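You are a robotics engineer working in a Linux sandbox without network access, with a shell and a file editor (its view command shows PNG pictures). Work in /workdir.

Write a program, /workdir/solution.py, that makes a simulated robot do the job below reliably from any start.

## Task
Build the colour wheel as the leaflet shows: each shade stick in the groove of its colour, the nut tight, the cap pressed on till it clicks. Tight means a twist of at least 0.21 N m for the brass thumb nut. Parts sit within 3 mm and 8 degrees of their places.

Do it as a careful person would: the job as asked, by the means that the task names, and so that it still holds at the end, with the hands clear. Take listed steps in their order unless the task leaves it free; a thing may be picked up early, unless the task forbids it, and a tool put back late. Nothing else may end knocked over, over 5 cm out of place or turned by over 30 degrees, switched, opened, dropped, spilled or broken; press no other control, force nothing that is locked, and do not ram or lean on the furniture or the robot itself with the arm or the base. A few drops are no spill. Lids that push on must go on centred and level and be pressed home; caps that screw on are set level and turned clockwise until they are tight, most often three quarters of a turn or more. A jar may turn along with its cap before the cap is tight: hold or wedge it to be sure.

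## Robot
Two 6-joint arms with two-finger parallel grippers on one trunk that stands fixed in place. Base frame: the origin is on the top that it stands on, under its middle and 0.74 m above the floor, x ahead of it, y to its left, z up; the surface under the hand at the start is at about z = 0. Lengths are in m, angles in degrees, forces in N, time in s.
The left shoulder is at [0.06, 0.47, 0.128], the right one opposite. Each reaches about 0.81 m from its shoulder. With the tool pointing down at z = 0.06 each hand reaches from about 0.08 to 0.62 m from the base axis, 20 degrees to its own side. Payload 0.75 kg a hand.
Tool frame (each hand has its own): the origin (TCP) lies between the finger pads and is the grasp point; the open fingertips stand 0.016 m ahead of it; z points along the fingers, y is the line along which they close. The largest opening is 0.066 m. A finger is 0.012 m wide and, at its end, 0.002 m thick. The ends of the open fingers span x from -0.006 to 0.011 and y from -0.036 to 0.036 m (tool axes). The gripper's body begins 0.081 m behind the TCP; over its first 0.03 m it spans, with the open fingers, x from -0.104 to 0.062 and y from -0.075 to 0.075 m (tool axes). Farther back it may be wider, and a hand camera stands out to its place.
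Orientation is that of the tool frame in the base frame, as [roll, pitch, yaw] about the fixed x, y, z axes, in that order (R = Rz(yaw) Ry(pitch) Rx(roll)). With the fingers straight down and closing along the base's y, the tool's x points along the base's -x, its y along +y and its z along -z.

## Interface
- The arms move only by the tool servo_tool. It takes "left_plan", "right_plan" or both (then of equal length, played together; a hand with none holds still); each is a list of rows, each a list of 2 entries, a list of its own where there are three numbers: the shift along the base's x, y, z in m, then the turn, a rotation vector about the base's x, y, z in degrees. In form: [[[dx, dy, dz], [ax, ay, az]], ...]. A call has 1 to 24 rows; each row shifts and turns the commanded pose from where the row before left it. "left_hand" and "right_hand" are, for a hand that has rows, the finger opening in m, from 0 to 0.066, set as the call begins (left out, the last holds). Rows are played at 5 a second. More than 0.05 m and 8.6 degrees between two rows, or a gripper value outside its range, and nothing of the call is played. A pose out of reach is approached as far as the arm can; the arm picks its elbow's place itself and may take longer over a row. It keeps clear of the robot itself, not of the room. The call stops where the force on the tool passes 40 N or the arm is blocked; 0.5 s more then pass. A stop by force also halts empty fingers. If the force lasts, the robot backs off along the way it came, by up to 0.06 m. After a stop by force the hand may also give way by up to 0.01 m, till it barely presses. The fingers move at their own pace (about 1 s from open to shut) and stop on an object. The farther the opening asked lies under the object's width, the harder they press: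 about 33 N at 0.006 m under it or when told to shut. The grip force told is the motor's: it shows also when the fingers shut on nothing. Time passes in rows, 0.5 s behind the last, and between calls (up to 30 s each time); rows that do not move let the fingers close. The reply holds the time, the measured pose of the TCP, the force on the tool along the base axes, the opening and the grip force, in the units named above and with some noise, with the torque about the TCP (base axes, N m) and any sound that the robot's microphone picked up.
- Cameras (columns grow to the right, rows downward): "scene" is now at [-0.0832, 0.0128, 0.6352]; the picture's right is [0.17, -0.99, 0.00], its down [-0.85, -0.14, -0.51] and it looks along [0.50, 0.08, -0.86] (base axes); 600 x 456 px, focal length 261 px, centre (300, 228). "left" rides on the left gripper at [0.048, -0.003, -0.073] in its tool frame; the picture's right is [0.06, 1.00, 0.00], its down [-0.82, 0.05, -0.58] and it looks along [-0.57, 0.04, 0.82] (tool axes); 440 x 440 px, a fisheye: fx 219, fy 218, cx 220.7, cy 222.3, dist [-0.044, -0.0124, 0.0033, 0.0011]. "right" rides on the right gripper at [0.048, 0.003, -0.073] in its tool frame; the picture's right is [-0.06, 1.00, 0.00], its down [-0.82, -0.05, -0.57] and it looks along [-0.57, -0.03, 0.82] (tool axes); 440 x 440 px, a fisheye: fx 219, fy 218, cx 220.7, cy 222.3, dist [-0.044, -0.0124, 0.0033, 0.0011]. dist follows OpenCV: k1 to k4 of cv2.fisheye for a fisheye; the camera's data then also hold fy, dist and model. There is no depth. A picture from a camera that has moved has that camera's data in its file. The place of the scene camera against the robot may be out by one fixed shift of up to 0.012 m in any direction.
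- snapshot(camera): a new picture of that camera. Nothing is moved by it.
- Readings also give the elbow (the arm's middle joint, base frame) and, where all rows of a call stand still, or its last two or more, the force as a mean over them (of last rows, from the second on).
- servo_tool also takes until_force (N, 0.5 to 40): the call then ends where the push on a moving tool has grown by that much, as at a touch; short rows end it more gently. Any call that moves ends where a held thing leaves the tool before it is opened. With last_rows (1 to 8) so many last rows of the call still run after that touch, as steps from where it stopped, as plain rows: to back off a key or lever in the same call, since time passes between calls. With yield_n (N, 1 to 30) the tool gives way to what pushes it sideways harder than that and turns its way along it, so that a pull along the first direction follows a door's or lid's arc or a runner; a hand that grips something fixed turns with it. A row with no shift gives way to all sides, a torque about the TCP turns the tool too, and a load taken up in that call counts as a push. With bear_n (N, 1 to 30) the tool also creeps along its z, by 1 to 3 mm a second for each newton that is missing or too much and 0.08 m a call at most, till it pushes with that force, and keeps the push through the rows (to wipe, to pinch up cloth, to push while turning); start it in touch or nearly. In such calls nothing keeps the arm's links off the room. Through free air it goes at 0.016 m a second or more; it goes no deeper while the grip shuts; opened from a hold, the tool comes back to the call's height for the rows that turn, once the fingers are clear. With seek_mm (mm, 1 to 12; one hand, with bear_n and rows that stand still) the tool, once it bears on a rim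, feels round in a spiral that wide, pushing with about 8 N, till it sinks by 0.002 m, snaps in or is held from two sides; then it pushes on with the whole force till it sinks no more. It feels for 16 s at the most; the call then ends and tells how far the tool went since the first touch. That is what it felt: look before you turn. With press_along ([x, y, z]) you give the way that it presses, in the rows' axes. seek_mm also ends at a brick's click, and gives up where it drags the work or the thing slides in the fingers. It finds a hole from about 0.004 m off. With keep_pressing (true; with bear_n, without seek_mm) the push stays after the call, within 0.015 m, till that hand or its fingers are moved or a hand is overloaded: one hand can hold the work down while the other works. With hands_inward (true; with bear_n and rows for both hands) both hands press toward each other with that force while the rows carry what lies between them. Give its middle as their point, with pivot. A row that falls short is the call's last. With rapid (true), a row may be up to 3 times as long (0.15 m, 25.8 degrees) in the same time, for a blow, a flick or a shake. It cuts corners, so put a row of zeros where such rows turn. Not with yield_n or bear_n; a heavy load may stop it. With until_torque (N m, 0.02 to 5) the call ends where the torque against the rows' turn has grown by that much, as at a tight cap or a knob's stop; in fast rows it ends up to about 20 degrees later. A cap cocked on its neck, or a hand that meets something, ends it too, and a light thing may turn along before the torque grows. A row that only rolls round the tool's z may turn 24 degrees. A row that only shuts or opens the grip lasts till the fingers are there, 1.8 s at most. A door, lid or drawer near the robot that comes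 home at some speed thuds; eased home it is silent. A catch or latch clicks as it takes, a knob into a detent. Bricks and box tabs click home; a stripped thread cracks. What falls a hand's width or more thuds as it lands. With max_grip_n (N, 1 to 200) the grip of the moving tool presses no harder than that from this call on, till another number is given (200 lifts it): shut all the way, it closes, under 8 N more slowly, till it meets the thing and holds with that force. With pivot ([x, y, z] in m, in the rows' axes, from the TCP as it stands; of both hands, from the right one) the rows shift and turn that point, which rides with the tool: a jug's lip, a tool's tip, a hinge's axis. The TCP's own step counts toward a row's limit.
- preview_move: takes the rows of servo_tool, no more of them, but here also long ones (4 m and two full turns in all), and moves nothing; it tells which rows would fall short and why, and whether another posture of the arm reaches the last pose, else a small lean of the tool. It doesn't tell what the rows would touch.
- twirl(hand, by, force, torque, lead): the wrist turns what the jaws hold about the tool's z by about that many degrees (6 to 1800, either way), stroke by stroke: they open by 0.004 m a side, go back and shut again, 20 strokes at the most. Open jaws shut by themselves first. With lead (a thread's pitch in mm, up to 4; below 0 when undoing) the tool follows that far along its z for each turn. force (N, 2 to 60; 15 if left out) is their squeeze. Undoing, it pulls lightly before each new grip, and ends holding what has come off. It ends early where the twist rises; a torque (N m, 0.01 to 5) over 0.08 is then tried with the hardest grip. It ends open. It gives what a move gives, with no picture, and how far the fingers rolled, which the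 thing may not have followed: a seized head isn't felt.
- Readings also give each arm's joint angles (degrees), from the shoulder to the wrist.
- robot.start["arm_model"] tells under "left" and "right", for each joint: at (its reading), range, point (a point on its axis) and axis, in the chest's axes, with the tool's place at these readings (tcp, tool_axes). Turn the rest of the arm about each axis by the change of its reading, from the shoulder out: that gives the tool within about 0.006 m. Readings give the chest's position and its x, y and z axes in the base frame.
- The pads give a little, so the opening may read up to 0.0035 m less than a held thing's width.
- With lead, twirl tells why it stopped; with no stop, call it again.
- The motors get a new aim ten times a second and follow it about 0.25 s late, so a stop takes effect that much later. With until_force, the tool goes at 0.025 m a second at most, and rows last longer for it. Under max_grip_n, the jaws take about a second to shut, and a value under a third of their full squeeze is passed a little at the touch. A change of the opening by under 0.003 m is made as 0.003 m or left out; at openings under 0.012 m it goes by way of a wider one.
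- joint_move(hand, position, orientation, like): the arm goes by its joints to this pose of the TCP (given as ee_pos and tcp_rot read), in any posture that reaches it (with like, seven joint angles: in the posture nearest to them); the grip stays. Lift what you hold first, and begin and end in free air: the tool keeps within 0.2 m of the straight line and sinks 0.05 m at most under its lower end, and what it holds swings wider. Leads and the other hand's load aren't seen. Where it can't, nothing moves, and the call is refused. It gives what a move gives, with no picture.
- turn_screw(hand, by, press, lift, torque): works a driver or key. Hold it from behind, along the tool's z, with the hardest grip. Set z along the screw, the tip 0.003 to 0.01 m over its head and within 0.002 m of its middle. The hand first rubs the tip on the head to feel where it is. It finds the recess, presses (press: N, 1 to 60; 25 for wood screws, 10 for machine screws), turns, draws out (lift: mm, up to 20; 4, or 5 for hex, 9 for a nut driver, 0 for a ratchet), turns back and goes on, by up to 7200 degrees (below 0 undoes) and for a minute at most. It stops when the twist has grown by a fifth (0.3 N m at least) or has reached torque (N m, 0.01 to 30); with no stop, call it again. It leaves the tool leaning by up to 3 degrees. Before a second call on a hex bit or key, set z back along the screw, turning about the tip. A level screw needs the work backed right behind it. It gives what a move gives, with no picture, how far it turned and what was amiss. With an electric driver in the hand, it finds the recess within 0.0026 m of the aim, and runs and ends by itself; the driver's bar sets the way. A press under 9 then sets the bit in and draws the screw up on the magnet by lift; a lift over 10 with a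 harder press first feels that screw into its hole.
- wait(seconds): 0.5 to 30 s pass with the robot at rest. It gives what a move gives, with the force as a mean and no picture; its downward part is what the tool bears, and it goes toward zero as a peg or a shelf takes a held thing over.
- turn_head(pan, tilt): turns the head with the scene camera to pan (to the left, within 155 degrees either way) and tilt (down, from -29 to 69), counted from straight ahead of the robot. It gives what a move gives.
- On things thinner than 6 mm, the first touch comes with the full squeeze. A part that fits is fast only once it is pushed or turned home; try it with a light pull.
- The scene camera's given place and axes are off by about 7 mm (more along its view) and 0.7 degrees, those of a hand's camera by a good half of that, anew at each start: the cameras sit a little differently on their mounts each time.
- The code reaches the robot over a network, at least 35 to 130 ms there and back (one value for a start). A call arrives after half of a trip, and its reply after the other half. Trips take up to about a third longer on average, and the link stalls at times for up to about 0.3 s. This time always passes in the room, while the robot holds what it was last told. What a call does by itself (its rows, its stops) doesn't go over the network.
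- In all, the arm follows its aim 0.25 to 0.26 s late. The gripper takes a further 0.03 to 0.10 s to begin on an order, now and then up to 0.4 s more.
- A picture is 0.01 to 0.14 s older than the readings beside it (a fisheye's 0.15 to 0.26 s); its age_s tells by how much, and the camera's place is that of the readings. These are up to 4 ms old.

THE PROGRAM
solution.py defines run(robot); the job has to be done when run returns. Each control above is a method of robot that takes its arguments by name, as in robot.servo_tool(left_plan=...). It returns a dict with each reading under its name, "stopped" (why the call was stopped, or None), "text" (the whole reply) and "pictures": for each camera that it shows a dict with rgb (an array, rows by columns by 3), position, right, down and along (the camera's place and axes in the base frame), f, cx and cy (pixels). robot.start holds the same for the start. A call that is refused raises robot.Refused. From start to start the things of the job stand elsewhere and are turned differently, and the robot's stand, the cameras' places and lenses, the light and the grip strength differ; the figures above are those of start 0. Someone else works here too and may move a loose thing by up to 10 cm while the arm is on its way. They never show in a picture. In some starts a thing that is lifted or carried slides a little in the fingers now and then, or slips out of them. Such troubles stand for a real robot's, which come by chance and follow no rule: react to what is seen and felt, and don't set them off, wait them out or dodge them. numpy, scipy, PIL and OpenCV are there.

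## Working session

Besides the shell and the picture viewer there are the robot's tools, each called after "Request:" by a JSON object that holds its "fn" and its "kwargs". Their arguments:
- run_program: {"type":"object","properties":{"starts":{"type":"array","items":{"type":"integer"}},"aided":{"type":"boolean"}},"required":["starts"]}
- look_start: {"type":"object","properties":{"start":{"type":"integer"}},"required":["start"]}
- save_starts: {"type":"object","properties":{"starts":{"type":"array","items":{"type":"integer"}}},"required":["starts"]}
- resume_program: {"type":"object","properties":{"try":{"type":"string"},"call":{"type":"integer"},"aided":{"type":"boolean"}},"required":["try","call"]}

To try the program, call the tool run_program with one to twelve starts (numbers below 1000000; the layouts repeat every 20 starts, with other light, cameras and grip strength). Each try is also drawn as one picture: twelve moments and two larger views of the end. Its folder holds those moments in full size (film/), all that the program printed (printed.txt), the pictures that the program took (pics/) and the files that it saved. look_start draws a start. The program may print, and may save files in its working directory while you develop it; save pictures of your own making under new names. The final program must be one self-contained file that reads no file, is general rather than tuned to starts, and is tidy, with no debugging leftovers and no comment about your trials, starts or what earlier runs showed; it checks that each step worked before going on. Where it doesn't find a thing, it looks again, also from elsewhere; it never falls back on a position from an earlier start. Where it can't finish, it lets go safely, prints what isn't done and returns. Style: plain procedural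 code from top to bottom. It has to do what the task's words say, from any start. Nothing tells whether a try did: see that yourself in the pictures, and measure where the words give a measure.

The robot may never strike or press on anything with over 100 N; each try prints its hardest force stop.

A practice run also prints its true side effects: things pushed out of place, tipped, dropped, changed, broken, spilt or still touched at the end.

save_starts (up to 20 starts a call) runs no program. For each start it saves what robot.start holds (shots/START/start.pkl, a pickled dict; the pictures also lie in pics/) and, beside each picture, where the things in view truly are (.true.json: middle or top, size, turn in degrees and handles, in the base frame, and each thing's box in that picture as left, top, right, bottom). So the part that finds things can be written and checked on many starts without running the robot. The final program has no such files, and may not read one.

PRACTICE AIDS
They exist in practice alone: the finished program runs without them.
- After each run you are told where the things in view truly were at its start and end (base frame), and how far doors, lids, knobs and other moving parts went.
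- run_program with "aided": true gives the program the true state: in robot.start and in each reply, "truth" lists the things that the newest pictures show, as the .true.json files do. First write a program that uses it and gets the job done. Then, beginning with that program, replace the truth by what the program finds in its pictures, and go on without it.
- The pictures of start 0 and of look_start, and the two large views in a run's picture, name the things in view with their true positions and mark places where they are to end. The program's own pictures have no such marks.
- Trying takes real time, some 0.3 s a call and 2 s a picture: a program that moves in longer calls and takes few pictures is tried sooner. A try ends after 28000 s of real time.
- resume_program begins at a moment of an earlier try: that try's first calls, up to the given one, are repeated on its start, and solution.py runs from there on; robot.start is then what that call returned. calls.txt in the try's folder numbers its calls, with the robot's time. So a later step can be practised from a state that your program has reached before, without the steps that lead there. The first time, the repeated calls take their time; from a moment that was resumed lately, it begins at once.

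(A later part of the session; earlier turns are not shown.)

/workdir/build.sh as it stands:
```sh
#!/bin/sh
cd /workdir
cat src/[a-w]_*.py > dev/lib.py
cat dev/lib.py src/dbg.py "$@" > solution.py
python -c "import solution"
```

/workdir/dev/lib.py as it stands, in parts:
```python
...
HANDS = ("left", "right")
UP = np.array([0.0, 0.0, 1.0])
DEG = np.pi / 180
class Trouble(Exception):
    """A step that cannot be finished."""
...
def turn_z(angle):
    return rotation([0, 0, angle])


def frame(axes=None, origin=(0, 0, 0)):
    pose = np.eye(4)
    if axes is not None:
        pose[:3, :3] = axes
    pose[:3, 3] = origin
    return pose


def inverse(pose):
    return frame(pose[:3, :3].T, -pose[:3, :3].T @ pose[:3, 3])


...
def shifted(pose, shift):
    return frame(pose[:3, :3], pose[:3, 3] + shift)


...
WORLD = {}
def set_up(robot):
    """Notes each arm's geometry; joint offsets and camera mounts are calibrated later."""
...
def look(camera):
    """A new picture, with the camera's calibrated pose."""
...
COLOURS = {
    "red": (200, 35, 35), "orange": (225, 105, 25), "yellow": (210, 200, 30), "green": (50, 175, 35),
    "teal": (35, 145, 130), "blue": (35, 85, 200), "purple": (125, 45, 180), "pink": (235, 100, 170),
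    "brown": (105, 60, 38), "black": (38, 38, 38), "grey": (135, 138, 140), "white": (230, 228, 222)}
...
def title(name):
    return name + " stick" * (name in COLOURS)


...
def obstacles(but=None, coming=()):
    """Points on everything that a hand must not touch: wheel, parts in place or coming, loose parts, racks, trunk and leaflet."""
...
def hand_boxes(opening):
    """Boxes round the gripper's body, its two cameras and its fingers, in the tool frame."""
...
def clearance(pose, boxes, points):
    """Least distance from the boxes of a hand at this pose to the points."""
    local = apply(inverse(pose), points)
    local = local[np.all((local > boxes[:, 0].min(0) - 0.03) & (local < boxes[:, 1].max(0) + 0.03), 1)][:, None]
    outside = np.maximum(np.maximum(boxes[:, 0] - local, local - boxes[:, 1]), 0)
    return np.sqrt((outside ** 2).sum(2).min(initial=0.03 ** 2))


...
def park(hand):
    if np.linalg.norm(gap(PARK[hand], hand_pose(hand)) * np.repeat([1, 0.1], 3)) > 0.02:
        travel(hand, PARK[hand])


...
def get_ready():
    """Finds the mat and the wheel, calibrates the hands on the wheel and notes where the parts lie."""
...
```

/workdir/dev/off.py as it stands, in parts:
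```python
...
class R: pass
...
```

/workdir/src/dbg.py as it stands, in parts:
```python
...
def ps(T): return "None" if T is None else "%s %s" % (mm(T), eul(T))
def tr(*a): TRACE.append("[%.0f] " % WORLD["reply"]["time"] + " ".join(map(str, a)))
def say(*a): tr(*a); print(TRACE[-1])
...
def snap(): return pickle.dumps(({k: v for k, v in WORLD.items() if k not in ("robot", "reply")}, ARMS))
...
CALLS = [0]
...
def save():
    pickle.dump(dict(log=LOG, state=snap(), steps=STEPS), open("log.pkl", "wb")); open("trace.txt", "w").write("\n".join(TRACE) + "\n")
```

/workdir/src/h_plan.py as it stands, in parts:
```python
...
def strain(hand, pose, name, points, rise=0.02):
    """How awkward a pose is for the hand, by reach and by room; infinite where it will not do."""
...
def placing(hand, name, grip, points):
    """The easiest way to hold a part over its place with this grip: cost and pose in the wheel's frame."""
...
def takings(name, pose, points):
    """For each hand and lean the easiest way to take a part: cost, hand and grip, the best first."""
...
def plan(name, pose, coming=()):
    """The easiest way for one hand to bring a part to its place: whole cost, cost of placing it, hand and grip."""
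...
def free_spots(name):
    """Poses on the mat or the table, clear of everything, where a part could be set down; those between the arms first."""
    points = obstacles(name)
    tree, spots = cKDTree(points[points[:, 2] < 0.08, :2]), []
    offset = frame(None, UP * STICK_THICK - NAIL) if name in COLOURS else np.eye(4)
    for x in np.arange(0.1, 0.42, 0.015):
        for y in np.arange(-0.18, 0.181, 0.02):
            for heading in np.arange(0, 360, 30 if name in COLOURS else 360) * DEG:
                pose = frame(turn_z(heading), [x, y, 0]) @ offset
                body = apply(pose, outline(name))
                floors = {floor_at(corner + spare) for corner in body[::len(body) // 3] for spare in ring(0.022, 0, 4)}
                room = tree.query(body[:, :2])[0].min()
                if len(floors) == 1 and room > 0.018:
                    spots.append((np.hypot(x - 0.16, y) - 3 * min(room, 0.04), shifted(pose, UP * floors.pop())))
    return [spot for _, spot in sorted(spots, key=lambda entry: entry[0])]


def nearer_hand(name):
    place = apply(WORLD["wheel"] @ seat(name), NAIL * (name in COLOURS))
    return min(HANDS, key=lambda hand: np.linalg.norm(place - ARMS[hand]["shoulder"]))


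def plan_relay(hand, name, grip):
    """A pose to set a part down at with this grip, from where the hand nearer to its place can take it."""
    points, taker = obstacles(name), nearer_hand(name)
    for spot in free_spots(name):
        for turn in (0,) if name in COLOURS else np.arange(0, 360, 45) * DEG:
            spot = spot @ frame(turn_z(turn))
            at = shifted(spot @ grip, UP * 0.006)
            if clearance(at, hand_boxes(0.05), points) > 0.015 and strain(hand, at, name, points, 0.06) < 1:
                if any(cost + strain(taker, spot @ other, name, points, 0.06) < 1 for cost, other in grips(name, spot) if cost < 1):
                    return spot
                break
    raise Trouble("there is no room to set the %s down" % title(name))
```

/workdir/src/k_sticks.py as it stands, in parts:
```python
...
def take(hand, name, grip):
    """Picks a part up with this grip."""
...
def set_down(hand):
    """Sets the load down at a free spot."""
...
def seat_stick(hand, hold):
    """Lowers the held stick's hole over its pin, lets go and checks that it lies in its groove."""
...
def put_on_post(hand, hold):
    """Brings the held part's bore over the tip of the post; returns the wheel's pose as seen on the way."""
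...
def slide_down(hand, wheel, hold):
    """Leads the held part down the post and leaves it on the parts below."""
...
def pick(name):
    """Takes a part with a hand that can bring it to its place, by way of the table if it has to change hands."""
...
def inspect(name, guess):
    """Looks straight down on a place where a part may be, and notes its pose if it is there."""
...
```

```bash
cd /workdir; cat src/j_ready.py src/k_sticks.py src/dbg.py src/x6.py
```

```text
# Views of the wheel: turn from the shoulder's bearing, distance back, height and lean; the last ones are spares.
VIEWS = ((0, 0.11, 0.19, 0), (0, 0.03, 0.19, 25), (-50, 0.11, 0.17, 0), (-65, 0.1, 0.11, 0), (0, 0.1, 0.1, 0), (0, 0.12, 0.11, -15),
         (0, 0.08, 0.11, 25), (60, 0.1, 0.11, 0), (50, 0.07, 0.16, 15), (35, 0.08, 0.11, 25), (35, 0.12, 0.11, -15), (-35, 0.08, 0.11, 25),
         (-35, 0.12, 0.11, -15), (95, 0.1, 0.13, 0), (-95, 0.1, 0.13, 0), (20, 0.05, 0.2, 0))


def look_over():
    """A picture from the head with the hands out of the way, shifted so that it agrees with the hands' view of the wheel."""
    for hand in HANDS:
        park(hand)
    picture = look("scene")
    picture["pose"] = shifted(picture["pose"], WORLD["scene shift"])
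    return picture


def calibrate_hand(hand):
    """Shows the wheel to a hand's camera from several sides."""
    seen = 0
    for turn, back, height, lean in VIEWS:
        centre = WORLD["wheel"][:3, 3]
        heading = bearing(centre - ARMS[hand]["shoulder"]) + turn * DEG
        goal = frame(tool_axes(heading, lean * DEG), np.r_[centre[:2], height] - back * level(heading))
        if seen < 9 and posture(hand, goal, 2 * DEG) is not None and clearance(goal, hand_boxes(0.066), obstacles()) > 0.02:
            travel(hand, goal)
            if add_view(hand):
                seen += 1
                calibrate()
    if seen < 4:
        raise Trouble("the %s hand's camera does not see the wheel well" % hand)


def taken(name, pose):
    """Whether another part is known to lie where this one is thought to be."""
    middle = apply(pose, outline(name).mean(0))
    others = dict(WORLD["places"], **{other: WORLD["wheel"] @ seat(other) for other in WORLD["built"]})
    return any(np.linalg.norm(apply(at, outline(other).mean(0)) - middle) < 0.016 for other, at in others.items() if other != name)


def read_rack(hand):
    """Looks down on the sticks on this hand's side of the mat and notes where each colour lies."""
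    side = np.sign(ARMS[hand]["shoulder"][1])
    heading = bearing(WORLD["mat"][:3, 0]) + side * 90 * DEG
    travel(hand, frame(tool_axes(heading, -8 * DEG), apply(WORLD["mat"], [0, side * 0.27, 0.14])))
    picture = look(hand)
    missing = [colour for colour in COLOURS if colour not in WORLD["places"]]
    for colour, guesses in spot_sticks(picture, missing, RACK_TOP, [heading]).items():
        for score, guess in guesses:
            likely = score > 0.4 and side * apply(inverse(WORLD["mat"]), guess[:3, 3])[1] > 0.1 and not taken(colour, guess)
            pose = see_stick(picture, colour, guess, 4) if likely else None
            if pose is not None and shows_colour(picture, pose, colour):
                WORLD["places"][colour] = pose
                WORLD["rails"].append(apply(pose, [[x, y, -0.002] for x in (0.001, 0.04) for y in (-0.018, -0.006, 0.006, 0.018)]))
                break


def get_ready():
    """Finds the mat and the wheel, calibrates the hands on the wheel and notes where the parts lie."""
    for hand in HANDS:
        move(hand, PARK[hand])
        step(hand, PARK[hand])
    picture = look("scene")
    WORLD["mat"] = spot_mat(picture)
    WORLD["wheel"], score = spot_wheel(picture)
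    rough = WORLD["wheel"][:3, 3]
    for hand in HANDS:
        calibrate_hand(hand)
    WORLD["scene shift"] = (WORLD["wheel"][:3, 3] - rough) * [1, 1, 0]
    WORLD["mat"] = shifted(WORLD["mat"], WORLD["scene shift"])
    picture["pose"] = shifted(picture["pose"], WORLD["scene shift"])
    for hand in HANDS[::-1]:
        read_rack(hand)
    for name in ("cover", "sleeve", "cap", "nut", "washer"):
        WORLD["places"][name] = spot_round(picture, name)[0][1]


# ---------------------------------------------------------------- handling parts

def flattened(pose):
    """The pose with its slight tilt left out; a marked tilt is kept."""
    return frame(turn_z(bearing(pose[:3, 0])), pose[:3, 3]) if pose[2, 2] > np.cos(5 * DEG) else pose


def see(picture, name, pose, reach, loose=False):
    """Finds a part near a pose, which may be loose in tilt too; returns None if it is not there."""
    if name in COLOURS:
        return see_stick(picture, name, pose, reach)
    pose, share = see_round(picture, name, pose, reach, *(0.003, 0.04) if loose else ())
    return pose if share > 0.45 else None


def look_at_part(hand, name, reach):
    """Measures a loose part anew from where the hand stands."""
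    pose = WORLD["places"].pop(name)
    pose = see(look(hand), name, pose, reach, pose[2, 2] < 0.99)
    if pose is None:
        raise Trouble("the %s is not where it was" % title(name))
    WORLD["places"][name] = flattened(pose)
    return WORLD["places"][name]


def look_at_load(hand):
    """Measures how the load sits in the fingers; returns the picture."""
    arm, picture = ARMS[hand], look(hand)
    pose = see(picture, arm["load"], hand_pose(hand) @ arm["held"], 24, True)
    if pose is None or reading(hand, "gripper_width") < 0.006:
        raise Trouble("the %s is not in the fingers as it should be" % title(arm["load"]))
    arm["held"] = inverse(hand_pose(hand)) @ pose
    return picture


def look_at_wheel(picture):
    """The wheel's pose as this close picture shows it."""
    pose, _, count = measure_wheel(picture, 0, (0.002, 0.008))
    if count < 45 or np.linalg.norm(gap(picture["pose"] @ pose, WORLD["wheel"])[:3]) > 0.002:
        other, _, more = measure_wheel(picture, 24, (0.004, 0.02))
        pose, count = (other, more) if more > count else (pose, count)
    if count < 30:
        raise Trouble("the wheel is not where it was")
    pose = picture["pose"] @ pose
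    shift = gap(pose, WORLD["wheel"])
    if np.linalg.norm(shift[:2]) > 0.003 or abs(shift[5]) > 2 * DEG:
        WORLD["wheel"] = frame(turn_z(shift[5]) @ WORLD["wheel"][:3, :3], WORLD["wheel"][:3, 3] + shift[:3] * [1, 1, 0])
    return pose


def take(hand, name, grip):
    """Picks a part up with this grip."""
    arm = ARMS[hand]
    travel(hand, shifted(WORLD["places"][name] @ grip, UP * 0.035), OPENINGS[name])
    pose = look_at_part(hand, name, 30)
    step(hand, shifted(pose @ grip, UP * 0.012))
    pose = look_at_part(hand, name, 8)
    lower(hand, pose @ grip)
    width = set_fingers(hand, 0.0, max_grip_n=18)
    if abs(width - WIDTHS[name]) > 0.004:
        raise Trouble("the fingers missed the %s" % title(name))
    arm.update(load=name, held=inverse(hand_pose(hand)) @ WORLD["places"].pop(name))
    move(hand, shifted(hand_pose(hand), UP * 0.016), 0.008)
    look_at_load(hand)


def let_go(hand):
    """Opens the fingers and lifts them clear; returns the pose at which the load was left."""
    arm = ARMS[hand]
    pose = hand_pose(hand) @ arm["held"]
    set_fingers(hand, OPENINGS[arm["load"]])
    arm.update(load=None, held=np.eye(4))
    move(hand, shifted(hand_pose(hand), UP * 0.02), 0.01)
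    return pose


def set_down(hand):
    """Sets the load down at a free spot."""
    arm, name = ARMS[hand], ARMS[hand]["load"]
    spot = plan_relay(hand, name, inverse(arm["held"]))
    travel(hand, shifted(spot @ inverse(arm["held"]), UP * 0.025))
    look_at_load(hand)
    goal = spot @ inverse(arm["held"])
    lower(hand, shifted(goal, UP * max(0.001, floor_at(spot[:3, 3]) + 0.001 - apply(goal, TIP)[2])))
    let_go(hand)
    WORLD["places"][name] = spot
    look_at_part(hand, name, 24)


def engage(hand, hold, wheel=None):
    """Lines the load's hole up over the pin or post and lowers it on to it; returns the pose that it was brought to."""
    arm, lowered = ARMS[hand], False
    for _ in range(8):
        picture = look_at_load(hand)
        goal = (look_at_wheel(picture) if wheel is None else wheel) @ hold
        miss = gap(goal, hand_pose(hand) @ arm["held"])
        aside, above = np.linalg.norm(miss[:2]), -miss[2]
        if lowered and aside < (0.0016 if wheel is None else 0.003) and above < 0.0035:
            return goal
        if lowered:
            move(hand, shifted(hand_pose(hand), UP * 0.013), 0.007)
        elif aside < 0.0008 and above < 0.012:
            lower(hand, shifted(goal @ inverse(arm["held"]), UP * 0.0003))
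        else:
            settle(hand, shifted(goal @ inverse(arm["held"]), UP * 0.0085))
        lowered = not lowered and aside < 0.0008 and above < 0.012
    raise Trouble("the %s does not go on" % title(arm["load"]))


def seat_stick(hand, hold):
    """Lowers the held stick's hole over its pin, lets go and checks that it lies in its groove."""
    arm, colour = ARMS[hand], ARMS[hand]["load"]
    travel(hand, shifted(WORLD["wheel"] @ hold @ inverse(arm["held"]), UP * 0.022))
    goal = engage(hand, hold)
    WORLD["places"][colour] = let_go(hand)
    picture = look(hand)
    pose = see_stick(picture, colour, goal @ inverse(hold) @ seat(colour), 12)
    if pose is None:
        raise Trouble("the %s stick is not seen in its groove" % colour)
    miss = gap(inverse(look_at_wheel(picture) @ seat(colour)) @ pose, np.eye(4))
    if np.linalg.norm(miss[:2]) > 0.0018 or miss[2] > 0.002 or abs(miss[5]) > 5 * DEG or np.linalg.norm(miss[3:5]) > 6 * DEG:
        WORLD["places"][colour] = pose
        raise Trouble("the %s stick does not lie in its groove" % colour)
    del WORLD["places"][colour]


def put_on_post(hand, hold):
    """Brings the held part's bore over the tip of the post; returns the wheel's pose as seen on the way."""
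    arm = ARMS[hand]
    above = shifted(WORLD["wheel"] @ hold @ inverse(arm["held"]), UP * 0.02)
    travel(hand, raised(hand, shifted(above, np.cross(above[:3, 1], UP) * 0.06 * (arm["load"] == "cover")), 0))
    wheel = look_at_wheel(look_at_load(hand))
    travel(hand, shifted(wheel @ hold @ inverse(arm["held"]), UP * 0.02))
    engage(hand, hold, wheel)
    return wheel


def slide_down(hand, wheel, hold):
    """Leads the held part down the post and leaves it on the parts below."""
    arm, name = ARMS[hand], ARMS[hand]["load"]
    end = seat(name)[2, 3] + (0.0045 if name == "washer" else 0.002)
    for height in np.linspace(hold[2, 3], end, int((hold[2, 3] - end) / 0.02) + 2)[1:]:
        step(hand, wheel @ frame(hold[:3, :3], UP * height) @ inverse(arm["held"]))
    look_at_load(hand)
    let_go(hand)


def pick(name):
    """Takes a part with a hand that can bring it to its place, by way of the table if it has to change hands."""
    _, cost, hand, grip = plan(name, WORLD["places"][name])
    if cost > 3 and hand != nearer_hand(name):
        ways = takings(name, WORLD["places"][name], obstacles(name))
        if not ways:
            raise Trouble("no hand can take the %s" % title(name))
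        take(ways[0][1], name, ways[0][2])
        set_down(ways[0][1])
        _, _, hand, grip = plan(name, WORLD["places"][name])
    if hand is None:
        raise Trouble("no hand can bring the %s to its place" % title(name))
    take(hand, name, grip)
    return hand, placing(hand, name, grip, obstacles(name))[1]


def inspect(name, guess):
    """Looks straight down on a place where a part may be, and notes its pose if it is there."""
    points, views = obstacles(), []
    for hand in HANDS:
        for turn in np.arange(-150, 151, 30) * DEG:
            heading = bearing(guess[:3, 3] - ARMS[hand]["shoulder"]) + turn
            for lean, height in ((0, 0.065), (20, 0.085), (0, 0.11), (30, 0.13)):
                axes = tool_axes(heading, lean * DEG)
                view = frame(axes, guess[:3, 3] + UP * height - (axes @ ARMS[hand]["mount"][:3, 3]) * [1, 1, 0])
                q = posture(hand, shifted(view, UP * 0.02), 3 * DEG)
                if q is not None and clearance(view, hand_boxes(0.066), points) > 0.018:
                    views.append((abs(turn) / 2 + 30 * height + max(0, 1.1 - q[2]) * 3, hand, view))
    if not views:
        return False
    _, hand, view = min(views, key=lambda entry: entry[0])
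    travel(hand, view, 0.066)
    picture = look(hand)
    pose, share = see_round_anyhow(picture, name, guess)
    if share < 0.55 or not shows_paint(picture, pose, name):
        return False
    WORLD["places"][name] = flattened(pose)
    return True

# ---------------------------------------------------------------- debugging
import pickle, time, traceback
np.set_printoptions(precision=2, suppress=True, linewidth=220)
LOG = []; TRACE = []
def mm(T): return (T[:3, 3] * 1e3).round(1)
def eul(T): return Rotation.from_matrix(T[:3, :3]).as_euler("xyz", True).round(1)
def ps(T): return "None" if T is None else "%s %s" % (mm(T), eul(T))
def tr(*a): TRACE.append("[%.0f] " % WORLD["reply"]["time"] + " ".join(map(str, a)))
def say(*a): tr(*a); print(TRACE[-1])
def er(h, goal):
    e = gap(goal, hand_pose(h)); return "err %s %s F %s" % ((e[:3] * 1e3).round(1), (e[3:] / DEG).round(1), reading(h, "force"))
def extra(r):
    return [l for l in r["text"].split("\n") if not l.startswith(("left_", "right_", "chest", "head pan", "time:", "stops so far", "left joints allow", "right joints allow"))]
def snap(): return pickle.dumps(({k: v for k, v in WORLD.items() if k not in ("robot", "reply")}, ARMS))
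def restore(robot, blob):
    w, a = pickle.loads(blob); WORLD.clear(); WORLD.update(w, robot=robot, reply=robot.start); ARMS.update(a)
def wrap_fn(name, after):
    f = globals()[name]
    def g(*a, **k):
        r = f(*a, **k); after(r, *a, **k); return r
    globals()[name] = g
CALLS = [0]
def _looked(p, camera):
    CALLS[0] += 1
    if 0: tr("   camgap", (gap(camera_pose(p) @ inverse(ARMS[camera]["told_mount"]), forward(camera, p["q"])[0]) * np.repeat([1e3, 1 / DEG], 3)).round(1))
    LOG.append(dict(pic={k: v for k, v in p.items() if k != "image"}, camera=camera, time=WORLD["reply"]["time"], state=snap(), call=CALLS[0])); tr("look", len(LOG) - 1, camera, "call", CALLS[0])
def _noted(r, _):
    CALLS[0] += 1
    if extra(r) or r["stopped"]: tr("   !", r["stopped"], extra(r))
wrap_fn("look", _looked); wrap_fn("note", _noted)
STEPS = []; _step = step
def step(h, g):
    q0 = ARMS[h]["q"].copy(); goal = line(h, q0, g)[-1]; r = _step(h, g); tr("   step", er(h, g))
    STEPS.append((h, q0, goal, solve(h, ARMS[h]["aim"], goal), ARMS[h]["q"].copy())); return r
wrap_fn("travel", lambda r, h, g, *a: tr("  travel", h, ps(g), er(h, g)))
wrap_fn("set_fingers", lambda r, h, o, **k: tr("   fingers", o, r, reading(h, "grip_force")))
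wrap_fn("see_stick", lambda r, p, c, T, reach: tr("   see", c, None if r is None else ps(inverse(T) @ r), "at", ps(r)))
wrap_fn("measure_wheel", lambda r, p, *a: tr("   wheel", ps(inverse(WORLD["wheel"]) @ p["pose"] @ r[0]), r[2]))
wrap_fn("look_at_load", lambda r, h: tr("   held", ps(ARMS[h]["held"]), "in seat", ps(inverse(WORLD["wheel"] @ seat(ARMS[h]["load"])) @ hand_pose(h) @ ARMS[h]["held"])))
wrap_fn("plan", lambda r, c, *a: tr("PLAN", c, round(r[0], 1), round(r[1], 1), r[2], ps(r[3])))
_see = see
def see(p, n, T, reach, loose=False):
    r = _see(p, n, T, reach, loose)
    if n in SHAPES: tr("   see", n, None if r is None else ps(inverse(T) @ r), "at", ps(r), "share %.2f" % SHARE[0])
    return r
SHARE = [0]
wrap_fn("see_round", lambda r, *a: SHARE.__setitem__(0, r[1]))
wrap_fn("see_round_anyhow", lambda r, p, n, T: tr("   anyhow", n, ps(r[0]), round(r[1], 2), shows_paint(p, r[0], n)))
wrap_fn("calibrate", lambda r: tr("   calib cost %.1f" % r.cost, ps(WORLD["wheel"])))
_route = route
def route(*a):
    try: return _route(*a)
    except Trouble:
        pickle.dump((snap(), a), open("route.pkl", "wb")); raise
def save():
    pickle.dump(dict(log=LOG, state=snap(), steps=STEPS), open("log.pkl", "wb")); open("trace.txt", "w").write("\n".join(TRACE) + "\n")
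def run(robot):
    set_up(robot)
    try:
        get_ready(); say("ready", ps(WORLD["wheel"]), len(WORLD["places"]))
        for n, T in WORLD["places"].items(): tr(n, ps(T))
        bad = 0
        for colour in COLOURS:
            try:
                build_stick(colour)
            except Trouble as e:
                say("TROUBLE", colour, e); bad += 1
                for h in HANDS:
                    if ARMS[h]["load"]: raise
                    set_fingers(h, 0.028); move(h, shifted(hand_pose(h), UP * 0.02))
                if bad > 2: raise
        for h in HANDS: park(h)
        look("scene"); say("built", len(WORLD["built"]))
    except Exception:
        traceback.print_exc()
    save()
```

```bash
cd /workdir; cat dev/off.py dev/ld.py dev/p1.py; cat src/x4.py src/x5.py; ls runs | tail -30; ls runs/020_start31 2>/dev/null
```

```text
import sys; sys.path.insert(0,'/workdir')
from dev.ld import *
from dev.lib import *
import json, time
class R: pass
def truth(s):
    tr=json.load(open(f'/workdir/shots/{s}/pics/000_scene.true.json')); return tr['things'] if isinstance(tr,dict) else tr
def begin(s, places=True):
    r=R(); r.start=pickle.load(open(f'/workdir/shots/{s}/start.pkl','rb')); set_up(r); P={}
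    for t in truth(s):
        w=t['name'].split()
        if w[-1]=='stick': P[w[0]]=frame(turn_z(t['yaw']*DEG),np.r_[t['centre'][:2],0.02])@frame(None,[-0.033,0,0]); yaw=t['yaw'] if w[0]=='red' else locals().get('yaw')
        elif w[-1] in SHAPES: P[w[-1]]=frame(None,np.r_[t['centre'][:2],t['foot_top_z'][0]])
        elif w[-1]=='stand': WORLD['wheel']=frame(turn_z((t['yaw']+90)*DEG),np.r_[t['centre'][:2],0.0475])
    WORLD['mat']=frame(turn_z((yaw-90)*DEG),np.r_[np.mean([P[c][:2,3] for c in COLOURS],0),0])
    if places: WORLD['places']=P
    p=dict(r.start['pictures']['scene']); p['pose']=camera_pose(p); p['image']=p['rgb'].astype(np.float32)
    return p,P
def at(D,i):
    w,a=pickle.loads(D['log'][i]['state']); WORLD.clear(); WORLD.update(w); ARMS.update(a); return D['log'][i]['pic']
def draw(im,p,pts,s=1,col=(0,0,255)):
    for u,v in pixels(p,pts): cv2.circle(im,(int(round(((u+.5)*s-.5)*16)),int(round(((v+.5)*s-.5)*16))),10,col,-1,cv2.LINE_AA,4)
import pickle, sys, cv2, numpy as np
sys.path.insert(0,'/workdir')
from dev.plot import grid, plot
np.set_printoptions(precision=2, suppress=True, linewidth=220)
def load(run):
    import glob
    f=glob.glob('/workdir/runs/%s*/log.pkl'%run)[0]
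    D=pickle.load(open(f,'rb'))
    for e in D['log']:
        e['pic']['image']=e['pic']['rgb'].astype(np.float32)
    return D
def bgr(im,s=1,txt=None):
    im=np.clip(im,0,255).astype(np.uint8)[...,::-1]
    im=np.ascontiguousarray(cv2.resize(im,None,fx=s,fy=s,interpolation=cv2.INTER_CUBIC) if s!=1 else im)
    if txt is not None: cv2.putText(im,str(txt),(3,14),0,0.5,(0,255,255),1,cv2.LINE_AA)
    return im
from off import *
def scene(s):
    p,P=begin(s)
    for n in ('cap','nut'):
        if n not in P: P[n]=spot_round(p,n)[0][1]
    if s in (6,14):
        t=[t for t in truth(s) if 'sleeve' in t['name']][0]; P['sleeve']=frame(rotation([0,t['tilt']*DEG,0]),t['centre'])@frame(None,[0,0,-0.018])
    if s==6: P['cap']=frame(turn_z(1.0)@rotation([0,np.pi/2,0]),P['cap'][:3,3]+UP*0.00865)@frame(None,[0,0,-0.01])
if __name__=='__main__':
  for s in map(int,sys.argv[2:]):
    scene(s); out=[]; t=time.time()
    for c in PARTS:
      if c in SHAPES or sys.argv[1]=='all':
        cost,pc,h,g=plan(c,WORLD['places'][c]); txt=c
        if pc>3 and h!=nearer_hand(c):
            try:
                w=takings(c,WORLD['places'][c],obstacles(c))[0]; spot=plan_relay(w[1],c,w[2]); txt+=' (%.0f) R[%.2f %.2f]'%(cost,*spot[:2,3]); cost,pc,h,g=plan(c,spot)
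            except (Trouble,IndexError) as e: txt+=' FAIL %s'%e
        del WORLD['places'][c]
        if h is None: out.append(txt+' NONE')
        else:
            hold=placing(h,c,g,obstacles(c))[1]
            goal=WORLD['wheel']@hold@g; ARMS[h].update(q=posture(h,PARK[h]),load=c,held=inverse(g))
            try: route(h,shifted(goal,UP*0.02),0.012)
            except Trouble as e: txt+=' NOROUTE'
            ARMS[h]['load']=None
            if cost>3 or len(txt)>len(c) or c in SHAPES: out.append('%s %s %.0f/%.0f L%.0f'%(txt,h[0],cost,pc,np.arcsin(-g[2,0])/DEG))
      WORLD['places'].pop(c,0); WORLD['built'].append(c)
    print(s,round(time.time()-t),' | '.join(out),flush=True)
def run(robot):
    set_up(robot); dice = np.random.RandomState(1)
    try:
        for h in HANDS:
            ARMS[h]["sag"] = np.zeros(6); move(h, PARK[h], learn=False)
        for h in HANDS:
            s = 1 if h == "left" else -1
            r = note(robot.joint_move(hand=h, position=PARK[h][:3, 3].tolist(), orientation=[180, 0, 180], like=list(reading(h, "joint angles"))))
            print(r["text"][:600])
            ARMS[h]["aim"] = PARK[h].copy(); WORLD["tag"] = "data"; n = 0
            while n < 22:
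                p = np.array([dice.uniform(0.16, 0.38), s * dice.uniform(-0.06, 0.27), dice.uniform(0.18, 0.22)])
                a = bearing(p - ARMS[h]["shoulder"]) + dice.uniform(-150, 150) * DEG
                g = frame(tool_axes(a, dice.uniform(0, 14) * DEG), p)
                if posture(h, g, 4 * DEG) is None or posture(h, shifted(g, 0.012 * unit(p - ARMS[h]["shoulder"]))) is None: continue
                n += 1; move(h, g, learn=False, rest=1)
                for k in range(4):
                    move(h, g @ nudge(dice.randn(6) * np.repeat([0.003, 0.01], 3)), learn=False)
            WORLD["tag"] = None; move(h, PARK[h], learn=False)
    except Exception:
        traceback.print_exc()
    save()
def jm(h, goal):
    arm = ARMS[h]; q = posture(h, goal); q0 = arm["q"].copy(); t0 = WORLD["reply"]["time"]
    aim = forward(h, q + lag(h, q, np.sign(q - q0)))[0]
    like = np.insert(q, 2, 0) / DEG
    r = note(WORLD["robot"].joint_move(hand=h, position=aim[:3, 3].tolist(), orientation=Rotation.from_matrix(aim[:3, :3]).as_euler("xyz", True).tolist(), like=like.tolist()))
    MOVES.append(dict(hand=h, q0=q0, a0=arm["aim"].copy(), aims=[aim], q1=arm["q"].copy(), goal=q, tag="data", t0=t0, t1=r["time"]))
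    arm["aim"] = aim
def run(robot):
    set_up(robot); dice = np.random.RandomState(1)
    global note
    note = _note
    try:
        for h in HANDS:
            ARMS[h]["sag"] = np.zeros(6); move(h, PARK[h], learn=False)
        for h in HANDS:
            s = 1 if h == "left" else -1
            n = 0
            while n < 14:
                p = np.array([dice.uniform(0.16, 0.38), s * dice.uniform(-0.06, 0.27), dice.uniform(0.18, 0.22)])
                a = bearing(p - ARMS[h]["shoulder"]) + dice.uniform(-150, 150) * DEG
                g = frame(tool_axes(a, dice.uniform(0, 14) * DEG), p)
                if posture(h, g, 4 * DEG) is None or posture(h, shifted(g, 0.012 * unit(p - ARMS[h]["shoulder"]))) is None: continue
                n += 1; jm(h, g)
                for k in range(4):
                    g2 = g @ nudge(dice.randn(6) * np.repeat([0.003, 0.01], 3))
                    jm(h, g2 if posture(h, g2) is not None else g)
            jm(h, PARK[h]); MOVES.pop()
        print(WORLD["reply"]["text"][:200], extra(WORLD["reply"]))
    except Exception:
        traceback.print_exc()
    save()
004_start0
005_start0
005_start1
005_start4
006_start0
007_start0
008_start0
009_start0
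010_start0
011_start0
012_start0
013_start0
013_start3
013_start7
014_start0
015_start0
015_start5
015_start7
016_start0
017_start0
017_start5
017_start7
018_start0
018_start5
019_start0
019_start5
020_start23
020_start27
020_start31
020_start38
calls.txt
film
film.png
log.pkl
pics
printed.txt
solution.py
trace.txt
```

View /workdir/start0/pics/000_scene.png

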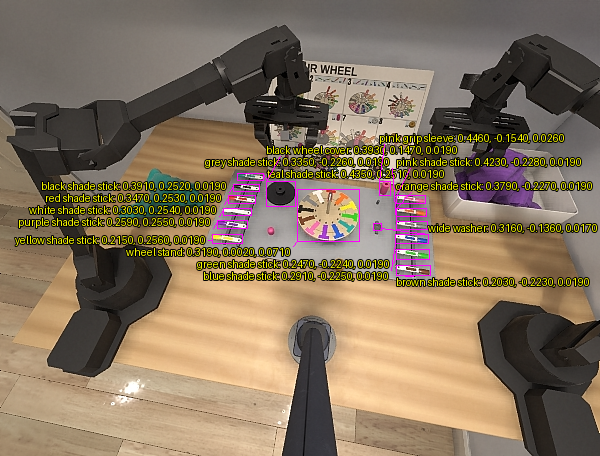

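```bash
cd /workdir; python - <<'EOF'
import re
p='src/h_plan.py'; s=open(p).read()
i=s.index('def plan_relay')
s=s[:i]+'''def plan_relay(hand, name, grip):
    """Where to set a part down with this grip so that it is easily brought to its place: whole cost and pose."""
    points, ways = obstacles(name), []
    for spot in free_spots(name):
        for turn in (0,) if name in COLOURS else np.arange(0, 360, 45) * DEG:
            pose = spot @ frame(turn_z(turn))
            at = shifted(pose @ grip, UP * 0.006)
            cost = strain(hand, at, name, points, 0.06) + 400 * max(0, 0.015 - clearance(at, hand_boxes(0.05), points))
            if cost < 4:
                whole, last, taker, _ = plan(name, pose)
                ways.append((cost + whole, pose))
                if taker == nearer_hand(name) and cost + whole - last < 1:
                    return ways[-1]
                break
        if len(ways) > (150 if name in COLOURS else 8):
            break
    return min(ways, key=lambda way: way[0], default=(np.inf, None))
'''
s=s.replace("for x in np.arange(0.1, 0.42, 0.015):\n        for y in np.arange(-0.18, 0.181, 0.02):","for x in np.arange(0.1, 0.42, 0.015):\n        for y in np.arange(-0.18, 0.181, 0.02):")
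open(p,'w').write(s)
p='src/k_sticks.py'; s=open(p).read()
s=s.replace('''    spot = plan_relay(hand, name, inverse(arm["held"]))
''','''    spot = plan_relay(hand, name, inverse(arm["held"]))[1]
    if spot is None:
        raise Trouble("there is no room to set the %s down" % title(name))
''')
i=s.index('def pick(name)'); j=s.index('def inspect')
s=s[:i]+'''def pick(name):
    """Takes a part with a hand that can bring it to its place, by way of the table if it is better changed over."""
    cost, _, hand, grip = plan(name, WORLD["places"][name])
    for first, giver, way in takings(name, WORLD["places"][name], obstacles(name))[:1]:
        if cost > first + 3 and cost > first + 2 + plan_relay(giver, name, way)[0]:
            take(giver, name, way)
            set_down(giver)
            _, _, hand, grip = plan(name, WORLD["places"][name])
    if hand is None:
        raise Trouble("no hand can bring the %s to its place" % title(name))
    take(hand, name, grip)
    return hand, placing(hand, name, grip, obstacles(name))[1]


'''+s[j:]
open(p,'w').write(s)
p='dev/p1.py'; s=open(p).read()
i=s.index("        if pc>3"); j=s.index("        del WORLD")
s=s[:i]+'''        for first,giver,way in takings(c,WORLD['places'][c],obstacles(c))[:1]:
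            if cost>first+3:
                rc,spot=plan_relay(giver,c,way)
                if cost>first+2+rc: txt+=' (%.0f) R[%.2f %.2f]%.0f'%(cost,*spot[:2,3],rc); cost,pc,h,g=plan(c,spot)
'''+s[j:]
open(p,'w').write(s)
EOF
./build.sh; cd dev; (python p1.py all 0 1 2 3 4 5 6 7 8 9 > /tmp/a.txt 2>&1 &) ; python p1.py all 10 11 12 13 14 15 16 17 18 19 > /tmp/b.txt 2>&1; sleep 30; cat /tmp/a.txt /tmp/b.txt
```

```text
0 9 yellow (5) R[0.15 0.06]0 r 0/0 L-0 | grey (9) R[0.11 -0.03]0 l 0/0 L-0 | cover l 0/0 L10 | sleeve r 0/0 L10 | washer r 3/0 L10 | nut l 1/0 L10 | cap l 0/0 L10
1 18 red l 4/4 L7 | yellow (inf) R[0.10 -0.00]0 r 0/0 L-0 | grey (inf) R[0.10 -0.00]0 l 0/0 L-0 | cover l 0/0 L10 | sleeve r 0/0 L10 | washer r 3/0 L10 | nut r 0/0 L10 | cap l 0/0 L10
2 17 red l 4/4 L7 | yellow (inf) R[0.10 -0.00]0 r 0/0 L-0 | grey (inf) R[0.10 -0.00]0 l 0/0 L-0 | cover l 0/0 L10 | sleeve r 1/0 L10 | washer r 3/0 L10 | nut l 0/0 L10 | cap l 0/0 L10
3 11 yellow l 10/10 L7 | black (3) R[0.16 0.14]0 r 0/0 L-0 | cover l 0/0 L10 | sleeve r 0/0 L-0 | washer r 5/0 L20 | nut l 1/0 L10 | cap r 0/0 L-0
4 9 orange (8) R[0.09 -0.09]0 l 0/0 L-0 | white l 6/6 L7 | cover l 0/0 L-0 | sleeve l 0/0 L-0 | washer r 1/0 L10 | nut l 0/0 L-0 | cap r 0/0 L10
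5 13 red (13) R[0.10 -0.00]1 r 1/1 L-0 | yellow (inf) R[0.10 -0.00]0 r 0/0 L-0 | teal (14) R[0.10 -0.00]1 r 1/1 L-0 | white l 6/6 L7 | cover l 2/0 L20 | sleeve r 0/0 L-0 | washer r 3/0 L-0 | nut r 0/0 L-0 | cap r 0/0 L-0
6 8 yellow (inf) R[0.27 0.13]1 r 0/0 L-0 | teal l 4/4 L7 | cover l 0/0 L10 | sleeve r 11/0 L-65 | washer r 3/0 L-0 | nut r 0/0 L-0 | cap l 8/1 L-40
7 24 red l 4/4 L7 | yellow (7) R[0.10 0.19]4 l 4/4 L-0 | white l 6/6 L7 | cover l 0/0 L-0 | sleeve r 0/0 L-0 | washer r 0/0 L-0 | nut l 0/0 L-0 | cap r 0/0 L-0
8 9 yellow (9) R[0.09 -0.03]0 r 0/0 L-0 | grey (3) R[0.09 -0.03]0 l 0/0 L-0 | cover l 0/0 L10 | sleeve r 1/0 L10 | washer r 3/0 L-0 | nut l 0/0 L10 | cap r 0/0 L-0
9 13 red (13) R[0.10 -0.00]1 r 1/1 L-0 | yellow (inf) R[0.10 -0.00]0 r 0/0 L-0 | teal (14) R[0.10 -0.00]1 r 1/1 L-0 | white l 6/6 L7 | cover l 2/0 L20 | sleeve r 0/0 L-0 | washer r 3/0 L-0 | nut r 0/0 L-0 | cap r 0/0 L-0
10 7 white (4) R[0.09 0.09]0 r 0/0 L-0 | cover l 0/0 L10 | sleeve l 1/0 L10 | washer r 0/0 L-0 | nut r 0/0 L-0 | cap r 0/0 L-0
11 30 red (7) R[0.10 0.16]5 l 4/4 L-0 | pink r 5/5 L7 | black l 5/5 L7 | grey r 7/7 L7 | cover l 0/0 L-0 | sleeve r 0/0 L-0 | washer r 0/0 L-0 | nut l 0/0 L-0 | cap l 1/0 L-0
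12 9 yellow (inf) R[0.10 -0.00]0 r 0/0 L-0 | brown r 4/4 L7 | grey (inf) R[0.10 -0.00]0 l 0/0 L-0 | cover l 0/0 L10 | sleeve r 2/0 L20 | washer r 3/0 L10 | nut l 0/0 L10 | cap l 1/0 L10
13 6 cover l 0/0 L-0 | sleeve r 0/0 L-0 | washer r 3/0 L-0 | nut r 0/0 L-0 | cap l 0/0 L-0
14 9 yellow (10) R[0.09 -0.03]0 r 0/0 L-0 | teal (3) R[0.09 -0.03]0 r 0/0 L-0 | grey (3) R[0.09 -0.03]0 l 0/0 L-0 | cover l 0/0 L10 | sleeve r 9/0 L-55 | washer r 3/0 L-10 | nut r 0/0 L-0 | cap l 0/0 L10
15 8 yellow (6) R[0.09 -0.03]0 r 0/0 L-0 | grey (3) R[0.09 -0.03]0 l 0/0 L-0 | cover l 0/0 L10 | sleeve r 0/0 L10 | washer r 3/0 L-0 | nut l 0/0 L10 | cap l 0/0 L10
16 7 cover l 0/0 L-0 | sleeve r 0/0 L-0 | washer r 3/0 L-0 | nut l 0/0 L-0 | cap r 1/0 L10
17 9 yellow (4) R[0.09 -0.03]0 r 0/0 L-0 | grey (9) R[0.09 -0.03]0 l 0/0 L-0 | cover l 0/0 L10 | sleeve r 1/0 L10 | washer r 3/0 L10 | nut l 0/0 L-0 | cap l 0/0 L-0
18 11 yellow (3) R[0.11 0.09]0 r 0/0 L-0 | teal (3) R[0.11 0.09]0 r 0/0 L-0 | black (11) R[0.15 0.14]8 l 8/8 L-0 | cover r 1/0 L20 | sleeve r 0/0 L-0 | washer r 0/0 L-0 | nut r 0/0 L10 | cap r 0/0 L-0
19 9 yellow (inf) R[0.19 0.09]0 r 0/0 L-0 | teal l 4/4 L7 | cover l 0/0 L10 | sleeve r 0/0 L-0 | washer r 3/0 L-0 | nut l 1/0 L10 | cap r 0/0 L-0
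```

```bash
cd /workdir; sed -i 's/if cost > first + 3 and cost > first + 2 + plan_relay/if cost > first + 3.5 and cost > first + 3.5 + plan_relay/' src/k_sticks.py; sed -i 's/cost>first+3:/cost>first+3.5:/; s/cost>first+2+rc/cost>first+3.5+rc/' dev/p1.py
cat >> src/dbg.py <<'EOF'
def truths(*words):
    r = WORLD["robot"].snapshot(camera="scene"); CALLS[0] += 1
    for t in r.get("truth") or []:
        if any(w in t["name"] for w in words): say("   T", t["name"], t.get("centre"), t.get("foot_top_z"), "yaw", t.get("yaw"), "tilt", t.get("tilt"))
def mark(tag):
    pickle.dump(snap(), open("mark_%s.pkl" % tag, "wb")); say("MARK", tag, "call", CALLS[0])
EOF
cat > src/x6.py <<'EOF'
def run(robot):
    set_up(robot)
    try:
        get_ready(); say("ready", ps(WORLD["wheel"]), len(WORLD["places"]))
        for n, T in WORLD["places"].items(): tr(n, ps(T))
        for colour in COLOURS:
            hand, hold = pick(colour); seat_stick(hand, hold); WORLD["built"].append(colour)
        for h in HANDS: park(h)
        mark("sticks")
        for name in ("cover", "sleeve", "washer", "nut"):
            say(name, inspect(name, WORLD["places"][name]), ps(WORLD["places"][name])); truths(name)
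            hand, hold = pick(name)
            wheel = put_on_post(hand, hold)
            if name == "nut":
                mark("nut"); break
            slide_down(hand, wheel, hold); WORLD["built"].append(name)
            look(hand); park(hand); truths(name, "stand"); mark(name)
        look("scene"); say("built", len(WORLD["built"]))
    except Exception:
        traceback.print_exc()
    save()
EOF
./build.sh src/x6.py
```

```text
(no output)
```

Request:
{"fn": "run_program", "kwargs": {"starts": [0], "aided": true}}

```text
start 0: the program ran to its end; ended at 752 s after 574 calls; force stops 0; side effects: none; picture: runs/021_start0/film.png
truly, at the start (base frame, m): wheel stand middle [0.319, 0.002, 0.071], turned -91.0 degrees; red shade stick middle [0.347, 0.253, 0.019], turned 89.0 degrees; orange shade stick middle [0.379, -0.227, 0.019], turned -91.0 degrees; yellow shade stick middle [0.215, 0.256, 0.019], turned 89.0 degrees; green shade stick middle [0.247, -0.224, 0.019], turned -91.0 degrees; teal shade stick middle [0.435, 0.251, 0.019], turned 89.0 degrees; blue shade stick middle [0.291, -0.225, 0.019], turned -91.0 degrees; purple shade stick middle [0.259, 0.255, 0.019], turned 89.0 degrees; pink shade stick middle [0.423, -0.228, 0.019], turned -91.0 degrees; brown shade stick middle [0.203, -0.223, 0.019], turned -91.0 degrees; black shade stick middle [0.391, 0.252, 0.019], turned 89.0 degrees; grey shade stick middle [0.335, -0.226, 0.019], turned -91.0 degrees; white shade stick middle [0.303, 0.254, 0.019], turned 89.0 degrees; black wheel cover middle [0.393, 0.147, 0.019], turned -91.0 degrees; pink grip sleeve middle [0.446, -0.154, 0.026], turned 139.0 degrees; wide washer middle [0.316, -0.136, 0.017],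 turned -91.0 degrees
truly, at the end (base frame, m): wheel stand middle [0.319, 0.002, 0.071], turned -91.0 degrees; red shade stick middle [0.385, 0.001, 0.048], turned -1.0 degrees; yellow shade stick middle [0.351, -0.056, 0.048], turned -62.0 degrees; green shade stick middle [0.317, -0.064, 0.048], turned -93.0 degrees; teal shade stick middle [0.284, -0.054, 0.048], turned -122.0 degrees; blue shade stick middle [0.261, -0.03, 0.048], turned -151.0 degrees; purple shade stick middle [0.253, 0.004, 0.048], turned 179.0 degrees; pink shade stick middle [0.262, 0.037, 0.048], turned 149.0 degrees; brown shade stick middle [0.287, 0.061, 0.048], turned 119.0 degrees; black shade stick middle [0.32, 0.069, 0.048], turned 88.0 degrees; grey shade stick middle [0.354, 0.059, 0.048], turned 59.0 degrees; white shade stick middle [0.377, 0.034, 0.048], turned 29.0 degrees; black wheel cover middle [0.319, 0.002, 0.06], turned -93.0 degrees; pink grip sleeve middle [0.319, 0.002, 0.088], turned 169.0 degrees; wide washer middle [0.319, 0.002, 0.107], turned -34.0 degrees; brass thumb nut middle [0.215, -0.096, 0.016], turned -51.0 degrees
[83] ready [316.5   2.9  46.7] [ 0.1  0.2 -1.9] 17
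[569] MARK sticks call 426
[573] cover True [391.3 147.4   9.1] [ 0.  0. -0.]
[573]    T black wheel cover [0.393, 0.147, 0.019] [0.008, 0.03] yaw -91.0 tilt 0
[623]    T wheel stand [0.319, 0.002, 0.071] [0.008, 0.135] yaw -91.0 tilt 0
[623]    T black wheel cover [0.319, 0.002, 0.06] [0.049, 0.071] yaw -93.0 tilt 0
[623] MARK cover call 471
[629] sleeve True [ 442.3 -154.4    6.8] [ 0.  0. -0.]
[629]    T pink grip sleeve [0.446, -0.154, 0.026] [0.008, 0.044] yaw 139.0 tilt 0
[671]    T wheel stand [0.319, 0.002, 0.071] [0.008, 0.135] yaw -91.0 tilt 0
[671]    T pink grip sleeve [0.319, 0.002, 0.088] [0.07, 0.106] yaw 169.0 tilt 0
[671] MARK sleeve call 511
[674] washer True [ 312.3 -134.4   14. ] [ 0.  0. -0.]
[674]    T wide washer [0.316, -0.136, 0.017] [0.016, 0.018] yaw -91.0 tilt 0
[732]    T wheel stand [0.319, 0.002, 0.071] [0.008, 0.135] yaw -91.0 tilt 0
[732]    T wide washer [0.319, 0.002, 0.107] [0.106, 0.109] yaw -34.0 tilt 1
[732] MARK washer call 566
[738] nut False [182.5 -43.5   8. ] [0. 0. 0.]
[738]    T brass thumb nut [0.215, -0.096, 0.016] [0.008, 0.023] yaw -51.0 tilt 0
Traceback (most recent call last):
  File "solution.py", line 1484, in run
    hand, hold = pick(name)
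                 ~~~~^^^^^^
  File "solution.py", line 1384, in pick
    take(hand, name, grip)
    ~~~~^^^^^^^^^^^^^^^^^^
  File "solution.py", line 1279, in take
    pose = look_at_part(hand, name, 30)
  File "solution.py", line 1245, in look_at_part
    raise Trouble("the %s is not where it was" % title(name))
<run_path>.Trouble: the nut is not where it was
```

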